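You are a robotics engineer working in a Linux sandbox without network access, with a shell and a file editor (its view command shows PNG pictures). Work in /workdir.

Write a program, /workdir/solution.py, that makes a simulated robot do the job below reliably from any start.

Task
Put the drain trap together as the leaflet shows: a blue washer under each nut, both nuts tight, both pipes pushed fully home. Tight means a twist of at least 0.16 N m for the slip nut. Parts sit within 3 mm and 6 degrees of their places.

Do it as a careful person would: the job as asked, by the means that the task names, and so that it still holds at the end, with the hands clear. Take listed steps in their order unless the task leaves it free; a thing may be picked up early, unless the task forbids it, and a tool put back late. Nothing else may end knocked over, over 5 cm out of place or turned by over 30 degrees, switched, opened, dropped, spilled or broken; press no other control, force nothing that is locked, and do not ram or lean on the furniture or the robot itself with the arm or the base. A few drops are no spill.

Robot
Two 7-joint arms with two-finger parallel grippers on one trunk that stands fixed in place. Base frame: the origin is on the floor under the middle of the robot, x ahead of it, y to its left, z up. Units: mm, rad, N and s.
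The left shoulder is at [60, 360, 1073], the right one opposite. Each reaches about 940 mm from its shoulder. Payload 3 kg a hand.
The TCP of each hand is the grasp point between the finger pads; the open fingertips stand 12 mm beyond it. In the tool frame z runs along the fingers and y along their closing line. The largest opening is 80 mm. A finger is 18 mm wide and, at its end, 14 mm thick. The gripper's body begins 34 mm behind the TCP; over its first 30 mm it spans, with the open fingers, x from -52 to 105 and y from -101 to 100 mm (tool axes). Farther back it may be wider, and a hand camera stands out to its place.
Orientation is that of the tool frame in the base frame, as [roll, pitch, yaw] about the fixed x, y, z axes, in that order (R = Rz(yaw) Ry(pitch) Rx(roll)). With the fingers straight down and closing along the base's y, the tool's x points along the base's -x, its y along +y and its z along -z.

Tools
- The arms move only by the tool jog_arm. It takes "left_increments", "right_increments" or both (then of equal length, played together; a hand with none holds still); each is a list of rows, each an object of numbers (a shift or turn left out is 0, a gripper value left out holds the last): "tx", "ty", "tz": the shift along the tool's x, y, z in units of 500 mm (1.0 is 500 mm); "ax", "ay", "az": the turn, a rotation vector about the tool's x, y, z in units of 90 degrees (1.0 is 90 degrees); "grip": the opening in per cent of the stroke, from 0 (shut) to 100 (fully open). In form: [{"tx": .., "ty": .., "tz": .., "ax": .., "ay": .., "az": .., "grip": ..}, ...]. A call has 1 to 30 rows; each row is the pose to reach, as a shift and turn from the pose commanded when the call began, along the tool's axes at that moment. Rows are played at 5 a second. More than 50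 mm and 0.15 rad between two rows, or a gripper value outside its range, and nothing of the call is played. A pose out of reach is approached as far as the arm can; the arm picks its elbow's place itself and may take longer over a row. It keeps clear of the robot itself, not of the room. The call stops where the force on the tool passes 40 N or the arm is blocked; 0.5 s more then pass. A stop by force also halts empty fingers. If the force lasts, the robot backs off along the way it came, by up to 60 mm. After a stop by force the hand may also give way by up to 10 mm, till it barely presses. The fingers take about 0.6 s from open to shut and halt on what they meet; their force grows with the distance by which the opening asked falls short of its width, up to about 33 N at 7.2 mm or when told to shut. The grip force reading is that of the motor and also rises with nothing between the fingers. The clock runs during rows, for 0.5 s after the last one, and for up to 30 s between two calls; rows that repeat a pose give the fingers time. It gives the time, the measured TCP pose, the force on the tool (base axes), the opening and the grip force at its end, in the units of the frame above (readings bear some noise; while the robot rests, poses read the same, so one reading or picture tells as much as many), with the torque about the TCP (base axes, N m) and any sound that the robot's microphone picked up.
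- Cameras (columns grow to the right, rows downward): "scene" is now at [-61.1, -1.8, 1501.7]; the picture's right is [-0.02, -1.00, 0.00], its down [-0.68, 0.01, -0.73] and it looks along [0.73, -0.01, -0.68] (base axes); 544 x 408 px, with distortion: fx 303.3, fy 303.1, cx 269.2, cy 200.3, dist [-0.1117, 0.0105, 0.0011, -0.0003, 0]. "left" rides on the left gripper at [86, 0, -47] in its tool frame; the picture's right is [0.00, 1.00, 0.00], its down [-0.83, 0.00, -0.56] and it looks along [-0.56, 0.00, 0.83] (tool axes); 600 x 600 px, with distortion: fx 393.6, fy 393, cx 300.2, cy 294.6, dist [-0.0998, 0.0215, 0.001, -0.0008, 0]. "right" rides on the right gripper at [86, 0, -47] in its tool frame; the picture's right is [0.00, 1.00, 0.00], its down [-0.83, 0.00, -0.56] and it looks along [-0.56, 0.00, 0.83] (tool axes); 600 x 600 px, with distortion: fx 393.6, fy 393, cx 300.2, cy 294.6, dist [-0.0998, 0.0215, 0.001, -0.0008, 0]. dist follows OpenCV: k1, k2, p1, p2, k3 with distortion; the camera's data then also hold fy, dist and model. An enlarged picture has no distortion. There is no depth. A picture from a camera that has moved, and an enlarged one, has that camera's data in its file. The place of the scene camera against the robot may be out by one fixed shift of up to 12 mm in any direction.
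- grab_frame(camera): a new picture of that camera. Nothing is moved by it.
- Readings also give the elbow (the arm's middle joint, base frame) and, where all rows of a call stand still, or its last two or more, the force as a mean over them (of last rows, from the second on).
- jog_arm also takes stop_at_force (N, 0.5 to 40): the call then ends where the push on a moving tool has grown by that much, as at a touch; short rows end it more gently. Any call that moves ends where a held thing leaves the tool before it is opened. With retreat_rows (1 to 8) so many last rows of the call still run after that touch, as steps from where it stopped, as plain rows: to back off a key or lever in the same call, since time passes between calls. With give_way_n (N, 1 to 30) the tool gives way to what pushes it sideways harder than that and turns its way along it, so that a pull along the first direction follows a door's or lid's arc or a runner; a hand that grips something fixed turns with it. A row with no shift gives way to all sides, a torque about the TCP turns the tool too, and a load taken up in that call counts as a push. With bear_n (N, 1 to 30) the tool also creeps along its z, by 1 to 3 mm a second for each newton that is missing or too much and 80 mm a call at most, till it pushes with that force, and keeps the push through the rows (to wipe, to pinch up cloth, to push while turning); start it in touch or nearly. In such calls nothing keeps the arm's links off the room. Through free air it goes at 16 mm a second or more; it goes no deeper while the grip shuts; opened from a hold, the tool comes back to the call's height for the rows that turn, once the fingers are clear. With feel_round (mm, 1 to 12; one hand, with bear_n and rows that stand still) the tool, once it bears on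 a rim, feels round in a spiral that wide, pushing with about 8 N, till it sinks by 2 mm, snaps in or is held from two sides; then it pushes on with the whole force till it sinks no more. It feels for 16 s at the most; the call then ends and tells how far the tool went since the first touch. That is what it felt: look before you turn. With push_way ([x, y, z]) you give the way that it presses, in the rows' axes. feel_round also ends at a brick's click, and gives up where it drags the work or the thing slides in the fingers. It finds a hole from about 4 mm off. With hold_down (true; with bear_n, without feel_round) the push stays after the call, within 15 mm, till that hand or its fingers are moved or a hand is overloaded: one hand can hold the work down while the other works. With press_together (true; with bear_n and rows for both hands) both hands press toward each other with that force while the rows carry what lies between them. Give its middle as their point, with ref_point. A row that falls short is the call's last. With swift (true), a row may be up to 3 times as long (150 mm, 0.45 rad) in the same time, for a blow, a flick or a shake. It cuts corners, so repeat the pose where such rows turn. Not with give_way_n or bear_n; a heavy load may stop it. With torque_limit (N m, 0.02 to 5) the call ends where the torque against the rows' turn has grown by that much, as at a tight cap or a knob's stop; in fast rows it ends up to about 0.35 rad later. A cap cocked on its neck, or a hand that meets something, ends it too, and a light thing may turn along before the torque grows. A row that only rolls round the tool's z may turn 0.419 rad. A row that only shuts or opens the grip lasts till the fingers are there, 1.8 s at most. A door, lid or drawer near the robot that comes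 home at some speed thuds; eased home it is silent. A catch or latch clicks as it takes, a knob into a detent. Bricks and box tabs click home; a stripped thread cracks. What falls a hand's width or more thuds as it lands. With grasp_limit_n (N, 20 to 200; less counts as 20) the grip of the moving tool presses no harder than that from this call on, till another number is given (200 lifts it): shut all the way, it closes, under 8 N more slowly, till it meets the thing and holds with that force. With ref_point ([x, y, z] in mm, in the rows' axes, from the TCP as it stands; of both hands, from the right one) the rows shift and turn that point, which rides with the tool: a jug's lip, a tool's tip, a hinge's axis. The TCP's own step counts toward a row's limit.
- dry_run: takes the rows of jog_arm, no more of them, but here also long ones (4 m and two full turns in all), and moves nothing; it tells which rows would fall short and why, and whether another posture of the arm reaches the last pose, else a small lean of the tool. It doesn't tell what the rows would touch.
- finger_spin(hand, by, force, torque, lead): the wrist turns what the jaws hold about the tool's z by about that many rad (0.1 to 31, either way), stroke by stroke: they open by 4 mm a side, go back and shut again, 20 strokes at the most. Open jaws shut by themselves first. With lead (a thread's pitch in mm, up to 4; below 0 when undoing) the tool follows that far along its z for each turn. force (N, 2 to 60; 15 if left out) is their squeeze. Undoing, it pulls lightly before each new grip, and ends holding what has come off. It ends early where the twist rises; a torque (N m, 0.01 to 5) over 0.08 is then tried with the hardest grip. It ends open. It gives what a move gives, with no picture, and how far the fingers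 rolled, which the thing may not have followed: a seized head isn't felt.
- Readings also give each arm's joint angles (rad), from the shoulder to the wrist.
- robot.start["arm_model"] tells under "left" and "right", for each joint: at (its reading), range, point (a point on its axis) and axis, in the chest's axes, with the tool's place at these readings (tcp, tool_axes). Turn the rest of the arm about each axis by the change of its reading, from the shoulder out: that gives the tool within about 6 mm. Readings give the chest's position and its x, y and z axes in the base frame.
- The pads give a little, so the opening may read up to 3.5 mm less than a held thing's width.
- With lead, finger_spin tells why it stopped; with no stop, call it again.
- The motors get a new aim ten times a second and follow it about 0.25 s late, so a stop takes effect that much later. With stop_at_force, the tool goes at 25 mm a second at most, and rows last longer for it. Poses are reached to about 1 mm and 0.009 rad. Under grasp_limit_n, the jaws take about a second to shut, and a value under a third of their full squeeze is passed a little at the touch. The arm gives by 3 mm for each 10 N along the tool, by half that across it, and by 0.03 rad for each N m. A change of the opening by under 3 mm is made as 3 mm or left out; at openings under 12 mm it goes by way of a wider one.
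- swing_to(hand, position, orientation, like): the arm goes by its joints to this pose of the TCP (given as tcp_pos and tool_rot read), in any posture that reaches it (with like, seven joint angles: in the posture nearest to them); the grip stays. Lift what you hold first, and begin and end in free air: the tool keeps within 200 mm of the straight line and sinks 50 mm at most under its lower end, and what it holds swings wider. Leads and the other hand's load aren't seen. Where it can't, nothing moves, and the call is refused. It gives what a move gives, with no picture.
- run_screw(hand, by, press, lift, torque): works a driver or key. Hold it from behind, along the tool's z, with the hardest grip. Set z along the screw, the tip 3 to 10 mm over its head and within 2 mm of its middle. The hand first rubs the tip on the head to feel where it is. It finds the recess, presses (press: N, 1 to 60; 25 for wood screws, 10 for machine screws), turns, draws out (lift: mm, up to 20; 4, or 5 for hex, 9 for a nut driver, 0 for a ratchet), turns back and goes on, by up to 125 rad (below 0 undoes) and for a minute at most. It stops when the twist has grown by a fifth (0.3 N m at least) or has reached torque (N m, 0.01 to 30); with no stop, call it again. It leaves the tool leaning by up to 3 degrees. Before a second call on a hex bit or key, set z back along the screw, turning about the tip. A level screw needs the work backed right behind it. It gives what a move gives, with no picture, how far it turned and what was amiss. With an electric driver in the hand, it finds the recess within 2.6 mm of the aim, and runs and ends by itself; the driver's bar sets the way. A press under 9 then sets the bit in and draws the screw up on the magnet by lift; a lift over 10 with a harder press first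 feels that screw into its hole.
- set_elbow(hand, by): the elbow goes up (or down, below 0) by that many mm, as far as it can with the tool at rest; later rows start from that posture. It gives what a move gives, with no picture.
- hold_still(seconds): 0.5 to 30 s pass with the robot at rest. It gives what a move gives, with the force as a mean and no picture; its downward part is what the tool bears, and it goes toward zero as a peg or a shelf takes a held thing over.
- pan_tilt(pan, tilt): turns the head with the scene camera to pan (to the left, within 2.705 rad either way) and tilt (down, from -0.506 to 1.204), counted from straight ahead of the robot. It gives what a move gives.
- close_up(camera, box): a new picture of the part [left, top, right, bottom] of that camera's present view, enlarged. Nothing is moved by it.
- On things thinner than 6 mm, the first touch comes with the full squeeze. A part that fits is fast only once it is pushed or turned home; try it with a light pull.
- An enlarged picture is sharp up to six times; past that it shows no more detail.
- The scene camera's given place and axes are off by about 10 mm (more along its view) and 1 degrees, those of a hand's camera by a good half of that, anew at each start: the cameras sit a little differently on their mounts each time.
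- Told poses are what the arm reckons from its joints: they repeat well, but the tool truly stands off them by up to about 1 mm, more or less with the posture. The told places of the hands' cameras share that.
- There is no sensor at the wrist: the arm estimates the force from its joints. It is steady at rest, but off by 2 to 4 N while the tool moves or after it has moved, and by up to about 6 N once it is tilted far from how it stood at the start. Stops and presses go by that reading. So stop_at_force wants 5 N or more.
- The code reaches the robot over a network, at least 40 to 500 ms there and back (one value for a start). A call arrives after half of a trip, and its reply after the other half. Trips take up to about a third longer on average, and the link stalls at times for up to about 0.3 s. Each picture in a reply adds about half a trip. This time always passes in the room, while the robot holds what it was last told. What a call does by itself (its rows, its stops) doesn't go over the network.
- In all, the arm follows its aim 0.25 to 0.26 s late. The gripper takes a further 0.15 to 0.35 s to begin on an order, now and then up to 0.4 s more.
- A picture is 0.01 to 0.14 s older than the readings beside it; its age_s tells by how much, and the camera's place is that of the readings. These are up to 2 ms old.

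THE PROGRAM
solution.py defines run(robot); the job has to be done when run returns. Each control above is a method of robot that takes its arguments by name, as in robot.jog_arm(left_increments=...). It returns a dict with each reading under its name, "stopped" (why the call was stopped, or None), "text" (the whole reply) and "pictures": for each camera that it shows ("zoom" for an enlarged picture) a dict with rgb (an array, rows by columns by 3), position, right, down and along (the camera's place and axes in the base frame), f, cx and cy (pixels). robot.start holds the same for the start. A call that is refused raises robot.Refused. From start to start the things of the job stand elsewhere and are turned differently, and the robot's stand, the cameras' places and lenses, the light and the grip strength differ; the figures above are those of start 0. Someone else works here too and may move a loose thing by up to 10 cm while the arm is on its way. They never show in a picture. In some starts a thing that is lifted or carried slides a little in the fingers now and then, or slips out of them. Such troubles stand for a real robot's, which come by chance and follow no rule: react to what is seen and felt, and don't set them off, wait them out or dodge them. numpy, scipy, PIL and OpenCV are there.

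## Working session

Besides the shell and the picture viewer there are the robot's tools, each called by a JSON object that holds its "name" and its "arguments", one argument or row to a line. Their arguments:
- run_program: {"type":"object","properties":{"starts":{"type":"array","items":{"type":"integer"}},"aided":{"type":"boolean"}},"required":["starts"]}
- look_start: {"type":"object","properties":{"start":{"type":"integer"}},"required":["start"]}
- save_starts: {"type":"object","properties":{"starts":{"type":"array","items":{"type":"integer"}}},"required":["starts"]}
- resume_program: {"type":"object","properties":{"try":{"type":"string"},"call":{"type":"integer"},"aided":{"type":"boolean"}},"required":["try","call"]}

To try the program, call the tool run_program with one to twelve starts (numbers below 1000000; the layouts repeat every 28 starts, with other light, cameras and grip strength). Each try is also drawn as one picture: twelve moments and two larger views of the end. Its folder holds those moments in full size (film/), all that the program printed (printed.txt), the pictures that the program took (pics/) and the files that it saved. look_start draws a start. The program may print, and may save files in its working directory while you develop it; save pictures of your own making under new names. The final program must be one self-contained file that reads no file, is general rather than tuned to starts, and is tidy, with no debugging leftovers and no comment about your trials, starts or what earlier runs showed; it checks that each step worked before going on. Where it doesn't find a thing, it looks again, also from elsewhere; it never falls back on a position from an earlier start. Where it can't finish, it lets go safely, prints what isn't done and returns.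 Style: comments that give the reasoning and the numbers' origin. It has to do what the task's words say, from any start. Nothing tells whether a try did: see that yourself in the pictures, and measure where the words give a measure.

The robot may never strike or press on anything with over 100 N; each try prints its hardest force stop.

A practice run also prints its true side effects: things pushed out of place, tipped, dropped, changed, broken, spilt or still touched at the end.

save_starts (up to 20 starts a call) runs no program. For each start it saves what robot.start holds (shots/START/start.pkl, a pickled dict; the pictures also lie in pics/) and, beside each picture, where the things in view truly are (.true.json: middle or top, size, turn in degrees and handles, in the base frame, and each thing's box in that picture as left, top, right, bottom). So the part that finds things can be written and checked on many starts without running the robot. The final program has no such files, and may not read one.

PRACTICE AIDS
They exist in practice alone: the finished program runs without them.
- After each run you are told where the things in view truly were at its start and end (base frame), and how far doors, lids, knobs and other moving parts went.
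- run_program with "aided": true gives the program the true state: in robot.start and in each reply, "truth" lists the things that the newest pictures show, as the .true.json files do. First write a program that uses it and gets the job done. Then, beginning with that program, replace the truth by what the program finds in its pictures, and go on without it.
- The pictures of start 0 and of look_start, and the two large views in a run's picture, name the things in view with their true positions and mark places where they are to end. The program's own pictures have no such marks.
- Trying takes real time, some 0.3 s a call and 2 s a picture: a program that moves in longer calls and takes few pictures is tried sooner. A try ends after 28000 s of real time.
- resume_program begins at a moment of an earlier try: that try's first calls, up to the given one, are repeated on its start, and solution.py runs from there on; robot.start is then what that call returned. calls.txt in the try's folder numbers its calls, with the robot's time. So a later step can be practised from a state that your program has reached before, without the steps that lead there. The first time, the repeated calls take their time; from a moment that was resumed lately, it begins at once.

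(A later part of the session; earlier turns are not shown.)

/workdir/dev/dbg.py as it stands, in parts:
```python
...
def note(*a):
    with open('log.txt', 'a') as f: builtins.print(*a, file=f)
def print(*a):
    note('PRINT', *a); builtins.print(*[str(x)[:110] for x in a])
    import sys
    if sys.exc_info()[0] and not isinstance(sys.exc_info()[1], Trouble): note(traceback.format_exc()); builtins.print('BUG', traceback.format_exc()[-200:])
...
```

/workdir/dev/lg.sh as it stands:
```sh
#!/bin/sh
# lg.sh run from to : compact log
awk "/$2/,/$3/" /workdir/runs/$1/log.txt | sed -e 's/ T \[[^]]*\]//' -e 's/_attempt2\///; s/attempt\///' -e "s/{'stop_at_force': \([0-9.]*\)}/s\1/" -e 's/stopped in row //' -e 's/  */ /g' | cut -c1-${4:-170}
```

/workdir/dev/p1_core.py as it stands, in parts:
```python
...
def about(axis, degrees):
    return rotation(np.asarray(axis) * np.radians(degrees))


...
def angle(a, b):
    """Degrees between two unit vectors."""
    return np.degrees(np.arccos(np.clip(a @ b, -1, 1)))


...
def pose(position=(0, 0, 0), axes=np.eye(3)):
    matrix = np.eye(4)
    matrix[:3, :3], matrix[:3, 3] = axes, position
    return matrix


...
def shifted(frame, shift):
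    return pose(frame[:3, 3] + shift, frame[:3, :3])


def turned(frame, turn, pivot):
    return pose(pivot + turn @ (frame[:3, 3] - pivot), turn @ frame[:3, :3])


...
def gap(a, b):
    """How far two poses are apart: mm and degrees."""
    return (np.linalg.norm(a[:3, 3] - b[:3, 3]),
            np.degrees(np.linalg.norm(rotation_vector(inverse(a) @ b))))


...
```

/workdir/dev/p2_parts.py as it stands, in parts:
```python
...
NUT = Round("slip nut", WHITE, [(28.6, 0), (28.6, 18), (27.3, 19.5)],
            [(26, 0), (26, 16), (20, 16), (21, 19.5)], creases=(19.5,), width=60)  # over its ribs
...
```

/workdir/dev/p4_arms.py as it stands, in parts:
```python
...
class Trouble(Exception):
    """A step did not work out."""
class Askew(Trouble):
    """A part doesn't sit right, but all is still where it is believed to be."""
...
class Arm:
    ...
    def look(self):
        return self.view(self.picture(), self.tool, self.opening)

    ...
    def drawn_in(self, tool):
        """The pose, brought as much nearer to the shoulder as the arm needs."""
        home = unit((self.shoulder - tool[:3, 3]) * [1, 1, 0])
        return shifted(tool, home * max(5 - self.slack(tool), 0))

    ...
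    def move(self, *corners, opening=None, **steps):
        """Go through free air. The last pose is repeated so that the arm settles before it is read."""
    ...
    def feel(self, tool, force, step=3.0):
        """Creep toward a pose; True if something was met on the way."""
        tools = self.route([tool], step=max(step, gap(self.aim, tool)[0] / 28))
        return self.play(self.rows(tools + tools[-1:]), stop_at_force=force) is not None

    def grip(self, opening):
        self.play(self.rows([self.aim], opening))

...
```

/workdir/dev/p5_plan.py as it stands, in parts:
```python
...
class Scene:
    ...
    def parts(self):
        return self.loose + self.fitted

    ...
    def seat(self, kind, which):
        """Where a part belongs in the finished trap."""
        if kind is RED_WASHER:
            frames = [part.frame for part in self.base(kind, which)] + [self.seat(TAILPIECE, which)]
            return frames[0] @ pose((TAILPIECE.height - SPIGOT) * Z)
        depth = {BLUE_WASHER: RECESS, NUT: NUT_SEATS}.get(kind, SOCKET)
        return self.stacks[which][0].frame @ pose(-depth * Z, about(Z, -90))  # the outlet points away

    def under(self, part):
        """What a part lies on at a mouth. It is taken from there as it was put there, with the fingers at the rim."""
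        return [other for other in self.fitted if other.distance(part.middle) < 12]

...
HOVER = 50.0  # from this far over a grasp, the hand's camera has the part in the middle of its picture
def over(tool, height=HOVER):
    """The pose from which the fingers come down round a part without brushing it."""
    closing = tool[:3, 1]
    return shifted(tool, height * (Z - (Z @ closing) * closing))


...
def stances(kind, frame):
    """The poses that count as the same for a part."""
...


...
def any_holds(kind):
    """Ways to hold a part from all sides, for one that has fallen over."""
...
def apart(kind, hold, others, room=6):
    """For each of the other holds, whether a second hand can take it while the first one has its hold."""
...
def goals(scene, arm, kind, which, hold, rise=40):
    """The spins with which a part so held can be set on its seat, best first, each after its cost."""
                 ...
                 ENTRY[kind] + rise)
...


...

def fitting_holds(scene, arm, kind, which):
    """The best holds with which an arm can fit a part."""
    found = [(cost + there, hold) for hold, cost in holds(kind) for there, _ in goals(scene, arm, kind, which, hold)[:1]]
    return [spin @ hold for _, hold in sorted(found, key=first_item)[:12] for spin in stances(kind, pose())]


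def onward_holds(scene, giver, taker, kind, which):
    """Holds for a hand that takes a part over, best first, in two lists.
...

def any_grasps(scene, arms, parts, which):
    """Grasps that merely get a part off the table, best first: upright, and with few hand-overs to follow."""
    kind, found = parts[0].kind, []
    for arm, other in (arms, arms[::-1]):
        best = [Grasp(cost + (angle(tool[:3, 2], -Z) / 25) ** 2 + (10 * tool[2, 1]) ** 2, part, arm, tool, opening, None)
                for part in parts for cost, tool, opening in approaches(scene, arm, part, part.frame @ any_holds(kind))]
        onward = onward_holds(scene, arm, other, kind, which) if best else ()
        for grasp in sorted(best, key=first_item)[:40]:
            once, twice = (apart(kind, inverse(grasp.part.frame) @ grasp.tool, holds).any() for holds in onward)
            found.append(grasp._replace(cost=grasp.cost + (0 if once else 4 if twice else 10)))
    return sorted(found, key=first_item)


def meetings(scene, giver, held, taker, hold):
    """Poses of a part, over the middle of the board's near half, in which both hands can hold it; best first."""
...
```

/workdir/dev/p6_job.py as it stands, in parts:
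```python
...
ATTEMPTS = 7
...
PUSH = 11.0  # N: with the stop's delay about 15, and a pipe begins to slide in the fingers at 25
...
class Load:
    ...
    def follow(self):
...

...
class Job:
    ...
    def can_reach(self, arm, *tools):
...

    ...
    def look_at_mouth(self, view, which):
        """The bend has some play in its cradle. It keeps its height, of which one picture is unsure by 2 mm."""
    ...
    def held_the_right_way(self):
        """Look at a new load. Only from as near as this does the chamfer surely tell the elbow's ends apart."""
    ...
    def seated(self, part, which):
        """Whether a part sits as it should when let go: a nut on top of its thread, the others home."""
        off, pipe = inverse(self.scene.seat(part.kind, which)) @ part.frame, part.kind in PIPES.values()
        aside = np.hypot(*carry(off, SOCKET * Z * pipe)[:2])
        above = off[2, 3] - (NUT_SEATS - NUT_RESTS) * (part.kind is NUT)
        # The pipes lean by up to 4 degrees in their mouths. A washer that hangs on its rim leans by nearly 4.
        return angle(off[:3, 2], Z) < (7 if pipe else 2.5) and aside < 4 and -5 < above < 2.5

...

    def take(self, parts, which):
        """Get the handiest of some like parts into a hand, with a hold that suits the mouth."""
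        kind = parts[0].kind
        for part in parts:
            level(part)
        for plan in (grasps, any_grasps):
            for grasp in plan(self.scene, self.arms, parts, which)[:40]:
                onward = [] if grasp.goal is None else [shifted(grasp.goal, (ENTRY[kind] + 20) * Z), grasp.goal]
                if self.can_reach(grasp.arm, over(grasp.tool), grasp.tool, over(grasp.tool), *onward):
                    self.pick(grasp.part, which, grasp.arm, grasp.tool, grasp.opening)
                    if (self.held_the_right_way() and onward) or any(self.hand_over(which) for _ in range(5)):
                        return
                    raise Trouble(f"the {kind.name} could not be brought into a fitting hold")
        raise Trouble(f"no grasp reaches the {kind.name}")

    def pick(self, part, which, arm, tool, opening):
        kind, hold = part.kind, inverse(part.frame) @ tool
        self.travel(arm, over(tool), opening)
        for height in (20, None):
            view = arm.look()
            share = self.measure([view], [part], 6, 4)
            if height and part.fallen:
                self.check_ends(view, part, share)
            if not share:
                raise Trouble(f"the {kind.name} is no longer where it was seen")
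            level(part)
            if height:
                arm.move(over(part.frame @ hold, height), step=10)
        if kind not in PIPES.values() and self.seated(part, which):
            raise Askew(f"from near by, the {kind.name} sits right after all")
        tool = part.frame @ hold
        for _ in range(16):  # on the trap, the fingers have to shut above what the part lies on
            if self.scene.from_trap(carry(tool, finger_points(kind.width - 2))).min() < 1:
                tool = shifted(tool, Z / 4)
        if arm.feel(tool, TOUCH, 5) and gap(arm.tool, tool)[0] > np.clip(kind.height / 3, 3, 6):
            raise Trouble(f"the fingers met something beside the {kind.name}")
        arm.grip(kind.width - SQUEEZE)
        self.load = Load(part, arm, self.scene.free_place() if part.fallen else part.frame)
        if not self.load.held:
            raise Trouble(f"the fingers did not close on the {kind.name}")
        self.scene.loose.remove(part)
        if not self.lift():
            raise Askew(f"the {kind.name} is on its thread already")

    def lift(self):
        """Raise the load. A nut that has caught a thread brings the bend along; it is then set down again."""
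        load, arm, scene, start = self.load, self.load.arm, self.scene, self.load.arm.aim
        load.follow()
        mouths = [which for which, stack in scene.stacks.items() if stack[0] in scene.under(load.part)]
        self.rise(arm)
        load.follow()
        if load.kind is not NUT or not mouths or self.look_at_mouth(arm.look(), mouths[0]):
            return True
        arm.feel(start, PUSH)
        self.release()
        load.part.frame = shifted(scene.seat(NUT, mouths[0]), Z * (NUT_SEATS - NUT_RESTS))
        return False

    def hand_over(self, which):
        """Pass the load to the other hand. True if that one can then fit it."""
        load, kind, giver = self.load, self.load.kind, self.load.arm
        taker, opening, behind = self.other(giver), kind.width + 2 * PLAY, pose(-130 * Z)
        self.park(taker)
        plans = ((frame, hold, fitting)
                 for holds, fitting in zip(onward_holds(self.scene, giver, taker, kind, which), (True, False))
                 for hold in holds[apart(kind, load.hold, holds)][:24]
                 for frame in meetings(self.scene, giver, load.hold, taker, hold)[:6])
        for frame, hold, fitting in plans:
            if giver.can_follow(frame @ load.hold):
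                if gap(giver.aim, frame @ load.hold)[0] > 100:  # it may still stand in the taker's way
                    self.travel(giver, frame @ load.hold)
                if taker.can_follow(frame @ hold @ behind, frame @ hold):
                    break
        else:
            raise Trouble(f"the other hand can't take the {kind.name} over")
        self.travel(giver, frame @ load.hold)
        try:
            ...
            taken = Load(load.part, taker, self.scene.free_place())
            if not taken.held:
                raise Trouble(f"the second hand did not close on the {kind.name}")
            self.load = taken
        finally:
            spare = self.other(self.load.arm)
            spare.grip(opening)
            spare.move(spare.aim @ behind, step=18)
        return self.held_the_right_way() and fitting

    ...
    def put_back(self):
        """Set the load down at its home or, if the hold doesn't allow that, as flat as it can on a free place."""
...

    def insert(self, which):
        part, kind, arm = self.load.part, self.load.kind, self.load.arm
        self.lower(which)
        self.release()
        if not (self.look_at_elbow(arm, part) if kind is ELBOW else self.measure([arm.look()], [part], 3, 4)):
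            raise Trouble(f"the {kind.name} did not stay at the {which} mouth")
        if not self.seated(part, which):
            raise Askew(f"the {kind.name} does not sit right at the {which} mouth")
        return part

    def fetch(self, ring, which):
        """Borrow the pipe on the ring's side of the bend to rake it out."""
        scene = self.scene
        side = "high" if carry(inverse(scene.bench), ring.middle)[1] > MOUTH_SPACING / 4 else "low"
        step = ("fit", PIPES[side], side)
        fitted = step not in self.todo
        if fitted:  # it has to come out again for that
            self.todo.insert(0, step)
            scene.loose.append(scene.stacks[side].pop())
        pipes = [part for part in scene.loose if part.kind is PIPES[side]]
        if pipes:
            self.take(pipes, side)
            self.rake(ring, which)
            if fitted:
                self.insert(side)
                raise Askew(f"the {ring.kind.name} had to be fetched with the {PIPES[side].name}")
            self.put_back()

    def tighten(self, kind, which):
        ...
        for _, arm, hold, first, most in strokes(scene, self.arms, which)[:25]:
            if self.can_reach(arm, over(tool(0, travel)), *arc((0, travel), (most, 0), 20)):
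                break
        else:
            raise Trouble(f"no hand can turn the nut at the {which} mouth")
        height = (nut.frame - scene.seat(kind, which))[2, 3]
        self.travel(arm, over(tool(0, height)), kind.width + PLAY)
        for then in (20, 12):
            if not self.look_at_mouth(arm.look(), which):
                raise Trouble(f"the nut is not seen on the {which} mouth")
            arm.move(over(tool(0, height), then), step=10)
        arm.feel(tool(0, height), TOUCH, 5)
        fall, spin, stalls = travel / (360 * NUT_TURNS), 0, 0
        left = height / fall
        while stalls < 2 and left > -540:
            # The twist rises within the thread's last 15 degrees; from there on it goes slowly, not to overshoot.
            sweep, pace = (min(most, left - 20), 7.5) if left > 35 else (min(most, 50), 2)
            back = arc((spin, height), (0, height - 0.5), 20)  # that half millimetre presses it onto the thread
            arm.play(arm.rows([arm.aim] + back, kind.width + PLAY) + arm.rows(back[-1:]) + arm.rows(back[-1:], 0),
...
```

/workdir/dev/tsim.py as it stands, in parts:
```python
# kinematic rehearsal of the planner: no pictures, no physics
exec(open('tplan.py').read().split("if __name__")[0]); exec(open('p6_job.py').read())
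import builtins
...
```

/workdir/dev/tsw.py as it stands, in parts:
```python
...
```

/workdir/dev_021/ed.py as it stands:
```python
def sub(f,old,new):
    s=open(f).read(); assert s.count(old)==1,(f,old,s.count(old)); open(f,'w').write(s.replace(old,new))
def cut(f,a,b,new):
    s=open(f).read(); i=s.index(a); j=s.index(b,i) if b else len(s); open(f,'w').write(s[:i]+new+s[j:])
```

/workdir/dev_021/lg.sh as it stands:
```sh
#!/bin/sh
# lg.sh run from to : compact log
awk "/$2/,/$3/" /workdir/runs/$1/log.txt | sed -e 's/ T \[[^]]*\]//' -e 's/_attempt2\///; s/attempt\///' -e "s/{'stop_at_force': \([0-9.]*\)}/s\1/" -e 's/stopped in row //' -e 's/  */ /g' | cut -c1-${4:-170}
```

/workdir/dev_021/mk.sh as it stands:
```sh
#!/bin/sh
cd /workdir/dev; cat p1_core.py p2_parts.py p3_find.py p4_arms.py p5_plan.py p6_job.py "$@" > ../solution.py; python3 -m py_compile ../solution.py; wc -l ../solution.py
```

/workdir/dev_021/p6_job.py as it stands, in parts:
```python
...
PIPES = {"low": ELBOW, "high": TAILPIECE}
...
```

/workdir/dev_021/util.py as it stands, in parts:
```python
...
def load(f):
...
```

```bash
cd /workdir/runs && python3 - <<'E'
import re,glob,numpy as np
n=0
for f in sorted(glob.glob('0[12][0-9]_*/log.txt')):
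    if int(f[:3])<19: continue
    n+=1; L=open(f).read().split('\n'); out=[]; last=''; cur={}
    for l in L:
        m=re.match(r'  \d+ [\d.]+ (\S+) ',l)
        if m:
            for k,(w,d,s) in cur.items():
                if np.linalg.norm(d)>3.5 and ('lift' in last or 'lower' in last or 'pick/rise' in last) and '+' not in w: out.append(f'slide {w} {np.linalg.norm(d):.0f} after {"/".join(last.split("/")[-3:])}')
            cur={}; last=m[1]
            if 'left the tool' in l: out.append('OUT '+'/'.join(last.split('/')[-4:])+' '+kind)
        m=re.match(r'STEP \d+ \S+ (.*) (low|high)',l)
        if m: kind=m[1]
        m=re.match(r'    fit \d+ view (\d+) (\S+) \[.*?\] d \[(.*?)\].*share (\S+)',l)
        if m and m[2]!='mouth': cur[m[1],m[2]]=(m[2],np.array(list(map(float,m[3].split()))),m[4])
    if out: print(f[:-8],'; '.join(out)[:330])
print(n)
E
```

```text
019_start16 slide tailpiece 4 after fit/lower/move
019_start17 slide outlet_elbow 4 after pick/rise/move
019_start21 slide outlet_elbow 19 after fit/lower/move
019_start22 slide tailpiece 18 after pick/rise/move; slide outlet_elbow 18 after fit/lower/move; slide outlet_elbow 7 after fit/lower/move; slide red_washer 10 after pick/rise/move
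019_start3 slide tailpiece 10 after fit/lower/move
019_start5 slide tailpiece 6 after lower/travel/move; slide tailpiece 14 after fit/lower/move; slide tailpiece 6 after fit/lower/move
019_start6 slide outlet_elbow 7 after lower/travel/move
019_start8 slide tailpiece 30 after lower/travel/move; slide tailpiece 15 after fit/lower/move; slide tailpiece 6 after fit/lower/move
019_start9 slide tailpiece 16 after lower/travel/move; slide tailpiece 6 after lower/travel/move; slide tailpiece 6 after lower/travel/move
020_start12 slide tailpiece 16 after fit/lower/move; slide red_washer 11 after lower/travel/move; slide red_washer 12 after fit/lower/move
020_start13 slide tailpiece 16 after fit/lower/move; slide tailpiece 9 after fit/lower/move
020_start15 slide tailpiece 5 after pick/rise/move; slide tailpiece 4 after lower/travel/move; slide tailpiece 4 after fit/lower/move; slide tailpiece 4 after fit/lower/move
020_start18 slide tailpiece 20 after lower/travel/move; slide tailpiece 18 after fit/lower/move; slide tailpiece 10 after fit/lower/move; slide outlet_elbow 6 after lower/travel/move; slide outlet_elbow 8 after fit/lower/move
020_start19 slide tailpiece 4 after pick/rise/move; slide tailpiece 4 after lower/travel/move; slide tailpiece 6 after fit/lower/move
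020_start2 OUT fit/lower/travel/move slip nut; slide outlet_elbow 8 after pick/rise/move; slide red_washer 13 after pick/rise/move; slide red_washer 12 after lower/travel/move; slide red_washer 11 after fit/lower/move; slide red_washer 11 after fit/lower/move
020_start20 slide outlet_elbow 19 after fit/lower/move
020_start6 slide tailpiece 5 after lower/travel/move
020_start9 OUT fit/lower/travel/move red washer
021_start1 slide tailpiece 6 after pick/rise/move; slide tailpiece 15 after fit/lower/move; slide tailpiece 4 after fit/lower/move; slide outlet_elbow 7 after lower/travel/move; slide outlet_elbow 7 after fit/lower/move
021_start2 slide tailpiece 16 after lower/travel/move; slide tailpiece 19 after fit/lower/move; slide tailpiece 10 after fit/lower/move
021_start21 slide tailpiece 4 after pick/rise/move; slide tailpiece 4 after lower/travel/move; slide tailpiece 4 after fit/lower/move; slide tailpiece 4 after fit/lower/move
021_start23 slide outlet_elbow 19 after fit/lower/move
021_start24 OUT fit/lower/travel/move blue washer; slide tailpiece 5 after pick/rise/move; slide tailpiece 4 after fit/lower/move; slide tailpiece 6 after fit/lower/move; OUT fit/lower/travel/move red washer; OUT fit/pick/rise/move red washer
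021_start25 slide outlet_elbow 4 after pick/rise/move
021_start27 slide tailpiece 4 after fit/lower/move; slide tailpiece 4 after fit/lower/move; slide red_washer 9 after pick/rise/move; slide red_washer 6 after lower/travel/move; slide red_washer 12 after fit/lower/move; slide red_washer 7 after fit/lower/move
021_start4 slide tailpiece 30 after lower/travel/move; slide tailpiece 15 after fit/lower/move; slide tailpiece 9 after fit/lower/move
021_start6 slide slip_nut 4 after lower/travel/move; slide red_washer 14 after pick/rise/move
022_start11 slide outlet_elbow 4 after pick/rise/move
022_start13 slide slip_nut 12 after pick/rise/move
022_start15 slide tailpiece 5 after pick/rise/move
022_start22 slide red_washer 10 after pick/rise/move; OUT _xrun outlet elbow
022_start4 slide tailpiece 5 after pick/rise/move
022_start5 slide tailpiece 5 after pick/rise/move
022_start8 slide tailpiece 5 after pick/rise/move
023_start29 slide tailpiece 34 after lower/travel/move; slide tailpiece 16 after insert/lower/move; slide tailpiece 8 after insert/lower/move; slide red_washer 16 after pick/rise/move; slide red_washer 12 after lower/travel/move; slide red_washer 13 after insert/lower/move
023_start30 slide tailpiece 8 after insert/lower/move; slide red_washer 6 after pick/rise/move; slide red_washer 4 after lower/travel/move; slide red_washer 4 after insert/lower/move
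023_start31 OUT insert/lower/travel/move blue washer; OUT take/pick/rise/move slip nut; OUT take/pick/rise/move slip nut
023_start35 slide tailpiece 5 after pick/rise/move; slide red_washer 5 after lower/travel/move
023_start39 slide tailpiece 4 after pick/rise/move
023_start40 slide red_washer 11 after lower/travel/move; slide red_washer 11 after insert/lower/move
023_start53 slide tailpiece 4 after pick/rise/move; slide tailpiece 4 after lower/travel/move; slide tailpiece 4 after insert/lower/move; slide tailpiece 4 after insert/lower/move
024_start34 OUT pick/lift/rise/move red washer; slide outlet_elbow 9 after lift/rise/move; slide outlet_elbow 47 after _xtravel/travel/move; slide outlet_elbow 6 after lift/rise/move; slide outlet_elbow 22 after lift/rise/move
024_start37 slide tailpiece 11 after lift/rise/move
024_start41 slide slip_nut 4 after insert/lower/move; slide slip_nut 4 after insert/lower/move; OUT pick/lift/rise/move tailpiece; slide tailpiece 10 after insert/lower/move; slide tailpiece 11 after insert/lower/move; slide outlet_elbow 8 after lift/rise/move; slide outlet_elbow 5 after _xtravel/travel/move
024_start42 slide slip_nut 4 after lift/rise/move; slide tailpiece 4 after insert/lower/move
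024_start43 slide tailpiece 4 after _xtravel/travel/move; slide tailpiece 16 after insert/lower/move; slide red_washer 12 after insert/lower/move
024_start44 slide outlet_elbow 4 after insert/lower/move; slide outlet_elbow 6 after insert/lower/move; slide outlet_elbow 7 after insert/lower/move; slide outlet_elbow 35 after insert/lower/move
024_start45 slide tailpiece 15 after lift/rise/move
024_start46 slide tailpiece 7 after lift/rise/move; slide tailpiece 4 after _xtravel/travel/move; slide tailpiece 4 after insert/lower/move; slide tailpiece 4 after insert/lower/move; slide tailpiece 4 after _xtravel/travel/move
024_start47 slide outlet_elbow 7 after lift/rise/move
024_start48 slide outlet_elbow 7 after lift/rise/move; slide outlet_elbow 45 after lift/rise/move
026_start33 slide outlet_elbow 9 after insert/lower/move; slide outlet_elbow 48 after insert/lower/move
026_start48 slide outlet_elbow 7 after lift/rise/move; slide outlet_elbow 4 after insert/lower/move; slide outlet_elbow 12 after insert/lower/move; slide outlet_elbow 7 after insert/lower/move; slide outlet_elbow 5 after insert/lower/move
026_start49 OUT hand_over/_xtravel/travel/move slip nut; slide outlet_elbow 9 after lift/rise/move; slide outlet_elbow 48 after lift/rise/move
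026_start50 slide red_washer 7 after lift/rise/move
026_start51 slide outlet_elbow 34 after lift/rise/move
026_start54 slide tailpiece 20 after _xtravel/travel/move
026_start56 OUT pick/lift/rise/move blue washer; OUT pick/lift/rise/move blue washer; slide outlet_elbow 7 after _xtravel/travel/move
028_start38 slide slip_nut 12 after lift/rise/move; OUT fit/insert/lower/move slip nut
028_start41 slide outlet_elbow 14 after lift/rise/move; slide outlet_elbow 4 after insert/lower/move
028_start42 slide outlet_elbow 6 after lift/rise/move
028_start44 slide outlet_elbow 6 after lift/rise/move
028_start47 OUT lower/_xtravel/travel/move slip nut; OUT lower/_xtravel/travel/move slip nut; slide tailpiece 16 after lift/rise/move
028_start48 slide outlet_elbow 6 after lift/rise/move
028_start49 slide tailpiece 12 after lift/rise/move; slide outlet_elbow 14 after _xtravel/travel/move; slide outlet_elbow 15 after insert/lower/move; slide outlet_elbow 4 after insert/lower/move
028_start55 slide outlet_elbow 4 after insert/lower/move; slide red_washer 5 after lift/rise/move; slide red_washer 4 after insert/lower/move
99
```

```bash
cd /workdir/dev && ./lg.sh 023_start29 "STEP.*fit red" "STEP.*align" 170 | sed 's/ E \[[^]]*\]//' | grep -v "move r\|move l" | head -30; ./lg.sh 021_start4 "STEP.*fit tail" "STEP.*fit outlet" 170 | sed 's/ E \[[^]]*\]//' | grep -v "move r\|move l" | head -24
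```

```text
STEP 236 fit red washer high real 1113
 fit 90 view 58 red_washer [ 889.82 -177.89 757.87] d [-0.19 1.05 -0.54] axis [-0.34 -0.06] yaw -3.8 share 0.97
 fit 91 view 59 red_washer [ 890.01 -178.06 757.56] d [ 0.22 -0.16 -0.31] axis [-0.56 -0.02] yaw -3.8 share 0.94
 242 592.4 fit/take/pick/feel r s7.0 [887.5, -179.5, 777.7] y16.4 t24.6 F [-0.6, 1.5, 0.0] o 60.3 0.2 
 243 593.8 fit/take/pick/grip r [887.6, -179.5, 777.8] y16.4 t24.6 F [-0.6, 1.4, 0.0] o 42.6 44.0 
 TRUE flange washer [890.0, -180.0, 765.0] yaw 174.0 tilt 0 [758.0, 771.0]
 TRUE flange washer [890.0, -179.0, 814.0] yaw 174.0 tilt 0 [808.0, 821.0]
 fit 92 view 60 red_washer [ 890.39 -178.24 807.64] d [ 0.14 -0.88 0.18] axis [-0.08 0.19] yaw -3.8 share 0.75
 fit 93 view 60 red_washer [ 904.13 -173.77 801.18] d [13.89 3.59 -6.28] axis [6.36 2.45] yaw -3.9 share 0.47
 TRUE flange washer [795.0, 111.0, 1029.0] yaw -172.0 tilt 1 [1022.0, 1036.0]
 fit 94 view 61 red_washer [ 794.71 110.92 1021.88] d [ 0.05 0.07 -0.02] axis [0.38 0.65] yaw 10.3 share 0.72
 fit 95 view 61 red_washer [ 803.42 116.68 1016.8 ] d [ 8.76 5.83 -5.1 ] axis [5.73 3.71] yaw 10.1 share 0.32
 fit 96 view 61 tailpiece [793.3 111.23 875.92] d [-0.05 2.31 -0.16] axis [-0.13 -0.04] yaw -9.7 share 0.91
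 TRUE flange washer [793.0, 110.0, 1012.0] yaw -172.0 tilt 1 [1005.0, 1019.0]
 TRUE flange washer [793.0, 110.0, 1011.0] yaw -172.0 tilt 1 [1004.0, 1018.0]
 fit 97 view 62 red_washer [ 793.07 110.71 1004.8 ] d [-0.08 -0.04 0.01] axis [0.34 0.6 ] yaw 10.3 share 0.73
 fit 98 view 62 red_washer [802.88 117.17 999.11] d [ 9.74 6.42 -5.68] axis [6.48 4.1 ] yaw 10.1 share 0.32
 fit 99 view 62 tailpiece [793.43 111.33 876.36] d [0.13 0.1 0.44] axis [-0.19 -0.07] yaw -9.7 share 0.92
 TRUE flange washer [793.0, 110.0, 995.0] yaw -172.0 tilt 1 [988.0, 1002.0]
 fit 100 view 63 red_washer [793.08 110.96 988.17] d [ 0.11 0.05 -0.03] axis [0.27 0.58] yaw 10.3 share 0.79
 fit 101 view 63 red_washer [793.24 111.07 988.12] d [ 0.27 0.16 -0.08] axis [0.21 0.53] yaw 10.3 share 0.79
 TRUE flange washer [793.0, 110.0, 993.0] yaw -172.0 tilt 1 [986.0, 1000.0]
 254 610.3 fit/insert/lower/feel r s7.0 [791.2, 109.9, 997.4] y30.5 t23.9 F [0.5, 1.8, 1.4] o 42.6 44.2 STOP 9 (right hand): the force on the to
 TRUE outlet elbow [793.0, -20.0, 903.0] yaw -90.0 tilt 4 [841.0, 964.0]
 TRUE flange washer [793.0, 110.0, 984.0] yaw -172.0 tilt 1 [977.0, 991.0]
 TRUE slip nut [794.0, 21.0, 875.0] yaw 37.0 tilt 0 [865.0, 885.0]
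 TRUE slip nut [794.0, 111.0, 905.0] yaw 49.0 tilt 0 [895.0, 915.0]
 255 611.7 fit/insert/release/grip r [791.1, 109.8, 997.0] y30.6 t23.8 F [0.6, 2.0, 0.2] o 75.7 0.1 
 TRUE flanged tailpiece [793.0, 111.0, 930.0] yaw -9.0 tilt 0 [876.0, 984.0]
 TRUE flange washer [794.0, 110.0, 982.0] yaw -172.0 tilt 0 [975.0, 988.0]
STEP 161 fit tailpiece high real 1083
 fit 58 view 42 tailpiece [778.85 344.81 758.16] d [-0.03 0.46 -0.06] axis [-0. 0.04] yaw 1.0 share 0.94
 fit 59 view 43 tailpiece [779.72 345.07 756.89] d [ 0.88 0.23 -1.27] axis [-0.4 0.02] yaw 1.0 share 0.77
 167 357.8 fit/pick/feel l s7.0 [778.2, 344.7, 844.5] y1.0 t20.0 F [-1.6, -1.1, -0.4] o 54.2 0.0 
 168 359.0 fit/pick/grip l [778.2, 344.7, 844.5] y1.0 t20.0 F [-1.7, -1.1, -0.2] o 37.1 29.8 
 TRUE flanged tailpiece [779.0, 346.0, 862.0] yaw 170.0 tilt 0 [808.0, 916.0]
 fit 60 view 44 tailpiece [779.02 344.94 807.91] d [-0.43 -0.46 1.02] axis [0.25 0.04] yaw 1.0 share 0.99
 fit 61 view 44 tailpiece [779.27 344.98 807.61] d [-0.18 -0.41 0.72] axis [-0.13 -0.03] yaw 1.0 share 0.99
 TRUE flanged tailpiece [792.0, 160.0, 1008.0] yaw 149.0 tilt 0 [954.0, 1063.0]
 fit 62 view 45 tailpiece [791.85 158.93 954.26] d [ 0.1 -0.03 -0.16] axis [ 0.02 -0.03] yaw -19.9 share 0.93
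 fit 63 view 45 tailpiece [764.32 169.33 950.37] d [-27.43 10.37 -4.05] axis [20.43 -7.68] yaw -20.0 share 0.54
 fit 64 view 45 mouth+blue_washer+slip_nut [793.36 159.16 906.22] d [0.57 0.13 0.45] axis [0. 0.] yaw 0.1 share 0.69
 TRUE flanged tailpiece [794.0, 160.0, 989.0] yaw 149.0 tilt 0 [935.0, 1043.0]
 fit 65 view 46 tailpiece [793.87 158.94 934.82] d [-0.08 0.01 0.06] axis [ 0.05 -0.02] yaw -19.9 share 0.86
 fit 66 view 46 tailpiece [784.77 162.16 923.13] d [ -9.18 3.23 -11.63] axis [ 7.05 -2.26] yaw -19.9 share 0.52
 fit 67 view 46 mouth+blue_washer+slip_nut [793.5 159.06 906.29] d [ 0.13 -0.11 0.06] axis [0. 0.] yaw 0.1 share 0.73
 TRUE flanged tailpiece [794.0, 160.0, 973.0] yaw 149.0 tilt 0 [919.0, 1027.0]
 fit 68 view 47 tailpiece [793.95 159.04 918.87] d [-0.02 0. -0.05] axis [ 0.04 -0.02] yaw -19.9 share 0.88
 fit 69 view 47 tailpiece [793.06 159.58 910.12] d [-0.91 0.54 -8.8 ] axis [-0.64 0.42] yaw -19.9 share 0.39
 TRUE flanged tailpiece [794.0, 160.0, 971.0] yaw 149.0 tilt 0 [917.0, 1025.0]
 178 375.8 fit/lower/feel l s11.0 [792.4, 159.9, 962.7] y-19.9 t20.4 F [-1.2, -0.7, 0.6] o 37.1 29.7 STOP 27 (left hand): the force on the tool c
 TRUE flanged tailpiece [794.0, 161.0, 930.0] yaw 149.0 tilt 0 [876.0, 984.0]
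 179 377.0 fit/release/grip l [792.3, 159.9, 962.6] y-19.9 t20.4 F [-1.3, -0.8, 0.0] o 70.0 0.2 
 TRUE flanged tailpiece [794.0, 160.0, 930.0] yaw 149.0 tilt 0 [876.0, 984.0]
```

```bash
cd /workdir/dev && export OMP_NUM_THREADS=1; python3 - <<'E'
exec(open('ed.py').read())
f='p5_plan.py'
cut(f,'def fitting_holds(','def any_grasps(','''def onward_holds(scene, arm, other, kind, which, more):
    """An arm's holds, best first, from which a part can be fitted after so many more hand-overs."""
    if not more:
        found = [(cost + there, hold) for hold, cost in holds(kind)
                 for there, _ in goals(scene, arm, kind, which, hold)[:1]]
        return np.reshape([spin @ hold for _, hold in sorted(found, key=first_item)[:12]
                           for spin in stances(kind, pose())], (-1, 4, 4))
    merit = np.zeros(len(any_holds(kind)))
    for rank, hold in enumerate(onward_holds(scene, other, arm, kind, which, more - 1)[:36]):
        merit += apart(kind, hold, any_holds(kind)) / (rank + 1)
    return any_holds(kind)[np.argsort(-merit)[:np.count_nonzero(merit)]]


''')
sub(f,'onward = onward_holds(scene, arm, other, kind, which) if best else ()','onward = [onward_holds(scene, other, arm, kind, which, more) for more in (0, 1) if best]')
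f='p6_job.py'
sub(f,'''        plans = ((frame, hold, fitting)
                 for holds, fitting in zip(onward_holds(self.scene, giver, taker, kind, which), (True, False))
                 for hold in holds[apart(kind, load.hold, holds)][:24]
                 for frame in meetings(self.scene, giver, load.hold, taker, hold)[:6])
        for frame, hold, fitting in plans:
''','''        choices = (onward_holds(self.scene, taker, giver, kind, which, more) for more in range(4))
        plans = ((frame, hold, more) for more, choice in enumerate(choices)
                 for hold in choice[apart(kind, load.hold, choice)][:24]
                 for frame in meetings(self.scene, giver, load.hold, taker, hold)[:6])
        for frame, hold, more in plans:
''')
sub(f,'return self.held_the_right_way() and fitting','return self.held_the_right_way() and not more')
cut(f,'''                if self.can_reach(grasp.arm, over(grasp.tool), grasp.tool''','    def pick(','''                if self.can_reach(grasp.arm, over(grasp.tool), grasp.tool, over(grasp.tool), *onward):
                    return grasp
        raise Trouble(f"no grasp reaches the {kind.name}")

    def take(self, parts, which):
        """Get one of some like parts into a hand, with a firm hold that suits the mouth."""
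        kind, grasp = parts[0].kind, self.choose_grasp(parts, which)
        self.pick(grasp.part, which, grasp.arm, grasp.tool, grasp.opening)
        hold = self.load.hold
        if not self.held_the_right_way() or grasp.goal is None:
            if not any(self.hand_over(which) for _ in range(ATTEMPTS)):
                raise Trouble(f"the {kind.name} could not be brought into a fitting hold")
        elif gap(hold, self.load.hold)[0] > 0.4 * kind.height:
            self.put_back()
            raise Askew(f"the {kind.name} has slid to the fingertips")

''')
sub(f,'''    def take(self, parts, which):
        """Get the handiest of some like parts into a hand, with a hold that suits the mouth."""
''','''    def choose_grasp(self, parts, which):
        """The best grasp that the arm can follow; if possible one that needs no hand-over."""
''')
cut(f,'''        mouths = [which for which''','''        arm.feel(start, PUSH)''','''        threads = [which for which, stack in scene.stacks.items() if stack[0] in scene.under(load.part)
                   and load.kind is NUT and angle(load.part.frame[:3, 2], Z) < 15]
        arm.move(arm.drawn_in(shifted(start, HOVER * Z)), step=13)  # straight up, off a peg or a mouth
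        load.follow()
        if not threads or self.look_at_mouth(arm.look(), threads[0]):
            return True
''')
sub(f,'scene.seat(NUT, mouths[0])','scene.seat(NUT, threads[0])')
sub(f,'aside < 4 and -5 < above < 2.5','aside < 4 and -12 < above < 2.5')
sub(f,'''            if not self.look_at_mouth(arm.look(), which):
                raise Trouble(f"the nut is not seen''','''            if not self.look_at_mouth(arm.look(), which):
                self.unfit(which)
                raise Trouble(f"the nut is not seen''')
sub(f,'''        step = ("fit", PIPES[side], side)
        fitted = step not in self.todo
        if fitted:  # it has to come out again for that
            self.todo.insert(0, step)
            scene.loose.append(scene.stacks[side].pop())
''','''        fitted = scene.stacks[side][-1].kind is PIPES[side]
        if fitted:  # it has to come out again for that
            self.unfit(side)
''')
sub(f,'''    def insert(self, which):''','''    def unfit(self, which):
        """Count the last part at a mouth as loose again."""
        self.scene.loose.append(self.scene.stacks[which].pop())
        self.todo.insert(0, ("fit", self.scene.loose[-1].kind, which))

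    def insert(self, which):''')
E
sed -i 's/ON=onward_holds(sc,R,L,ELBOW,.low.)/ON=[onward_holds(sc,L,R,ELBOW,"low",m) for m in range(5)]/; s/fitting_holds(sc,R,ELBOW,.low.)/onward_holds(sc,R,L,ELBOW,"low",0)[::3]/' tsw.py; python3 tsw.py; sed -n '/def attempt/,/def run/p' p6_job.py; cat x_drop.py
```

```text
[0, 491, 0, 564, 0]
[(0, []), (0, []), (0, []), (20, [4, 5, 7, 11, 3, 3, 5, 6, 2, 7, 6, 6, 5, 4, 2, 5, 4, 7, 8, 3]), (0, [])] 444 1078
[(0, []), (0, []), (0, []), (19, [5, 6, 7, 4, 5, 6, 6, 3, 7, 5, 7, 7, 4, 4, 6, 5, 7, 7, 3]), (0, [])] 416 1078
[(0, []), (0, []), (0, []), (12, [10, 5, 5, 7, 5, 6, 4, 3, 3, 5, 7, 2]), (0, [])] 432 1078
[(0, []), (0, []), (0, []), (13, [5, 5, 6, 7, 5, 7, 5, 3, 3, 5, 4, 9, 3]), (0, [])] 426 1078
    def attempt(self):
        """Do the next step. After a trouble the hands let go and all loose parts are looked for anew."""
        lost = False
        while self.failures[self.todo[0]] < ATTEMPTS:
            action, kind, which = step = self.todo[0]
            try:
                if lost:
                    self.let_go()
                    self.survey()
                getattr(self, action)(kind, which)
                return self.todo.remove(step)
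            except Exception as trouble:  # also a call that is refused, or a fit that breaks down
                print(trouble)
                self.failures[step] += 1
                lost = not isinstance(trouble, Askew)
        raise Trouble(f"{ATTEMPTS} attempts failed")

    def run(self):
def _xrun(self):
    import json
    self.survey(self.first_look())
    for arm in self.arms: self.park(arm)
    rng=np.random.default_rng(int(abs(self.robot.start['pictures']['left']['f'])*1000))
    out=[]
    for arm in self.arms:
        for which in ('low',):
            for lean in (-80,-70,-60,-50,50,60,70,80):
                line=''
                for yaw in range(-180,180,20):
                    t=pipe_hold(self.scene.seat(ELBOW,which)[:3,3]+60*Z,attitude(yaw,lean))
                    ok=arm.can_follow(shifted(t,80*Z),t); line+=('#' if arm.reaches(t) else '+') if ok else ('x' if arm.reaches(t) else '.')
                    if not ok and arm.reaches(t): out.append((arm.hand,lean,yaw,_D['dry'][:200]))
                note('MAP',arm.hand[0],'%4d'%lean,line)
    pickle.dump(out,open('dry.pkl','wb'))
    for kind,which in ((TAILPIECE,'high'),(ELBOW,'low'),(RED_WASHER,'high'),(NUT,'high'),(NUT,'low'),(BLUE_WASHER,'high')):
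        try:
            self.pick([p for p in self.scene.loose if p.kind is kind],which)
            L=self.load; arm=L.arm; spins=stances(kind,pose()); sc=self.scene
            each=costs(sc,arm,[sc.seat(kind,which)@s@L.hold for s in spins],kind.width+PLAY,sc.stacks[which],ENTRY[kind]+4)
            end=arm.drawn_in(shifted(sc.seat(kind,which),(ENTRY[kind]+40)*Z)@spins[each.argmin()]@L.hold)
            self.make_room(arm,end)
            tools=arm.route(sc.way(arm,end,arm.opening,L.skin))[:28]; k=rng.integers(1,len(tools)+1)
            arm.play(arm.rows(tools[:max(k-3,0)])+arm.rows(tools[max(k-3,0):k],kind.width+6))
            self.load=None; arm.grip(STROKE); self.rise(arm,80); self.park(arm); self.robot.hold_still(seconds=4)
            note('DROP',kind.name,k,len(tools)); arm.call('grab_frame',camera='scene')
            self.survey()
        except (Trouble,self.robot.Refused) as e:
            print(e); self.let_go(); self.survey()
Job.run=_xrun
```

```bash
cd /workdir/dev && export OMP_NUM_THREADS=1; cat > x_cock.py <<'E'
# practice only: let rings fall just over the mouth
_feel=Arm.feel; _X={}
_init=Job.__init__
def _xinit(self,robot):
    _init(self,robot); _X['job']=self; self.todo=self.todo[:6]; _X['left']=collections.Counter()
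    _X['rng']=np.random.default_rng(int(robot.start['pictures']['left']['rgb'].astype(int).sum()))
Job.__init__=_xinit
def _xfeel(arm,tool,force,step=3.0):
    J=_X['job']; L=J.load; rng=_X['rng']
    if traceback.extract_stack()[-2].name=='lower' and _X['left'][J.todo[0]]<(2 if L.kind is NUT else J.todo[0][2]=='high'):
        _X['left'][J.todo[0]]+=1; a=arm.aim; L.follow()
        off=np.r_[rng.normal(0,2.5,2),rng.uniform(8,25)]; tilt=rng.uniform(0,18)
        arm.move(shifted(a,off),turned(shifted(a,off),about(a[:3,1],-tilt),L.part.middle+off)); note('DROP',L.kind.name,off,tilt)
        arm.grip(L.kind.width+8); J.robot.hold_still(seconds=1)
        raise Trouble('(let fall: '+L.kind.name+')')
    return _feel(arm,tool,force,step)
Arm.feel=_xfeel
E
python3 tsim.py 1 27 2>/dev/null; python3 tdrop.py enr "range(0,2)" 2>/dev/null; ./mk.sh dbg.py x_cock.py
```

```text
1 bly-30t10/10 bly-20t10/10 sly10t10/10 sly-30t20/20 tly-10t20/20 ory91t21/18 rake [ -27. -225.    0.] rry30t30/30 52s
27 bly-30t10/10 bly-30t0/0 sly-10t10/10 sly-30t15/15 tly-10t20/20 ory91t21/18 rake [ -27. -195.    0.] rry40t30/30 39s
20 outl seed 0 [ -23. -199.] y15 t90: ory15t0/90 oly-50t90/90 ory115t75/25  4s
3 outl seed 1 [ -98. -170.] y298 t90: oly28t0/90 ory6t47/25  4s
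20 slip seed 0 [-169.  157.] y12 t90: sly-78t50/40  13s
3 slip seed 1 [-52. 198.] y52 t90: sly-38t20/110 FAIL the other hand can't take the slip nut over 32s
20 red  seed 0 [-169.  157.] y12 t90: rly-78t50/40  9s
3 red  seed 1 [-52. 198.] y52 t90: rly-38t0/90 FAIL the other hand can't take the red washer over 15s
1969 ../solution.py
```

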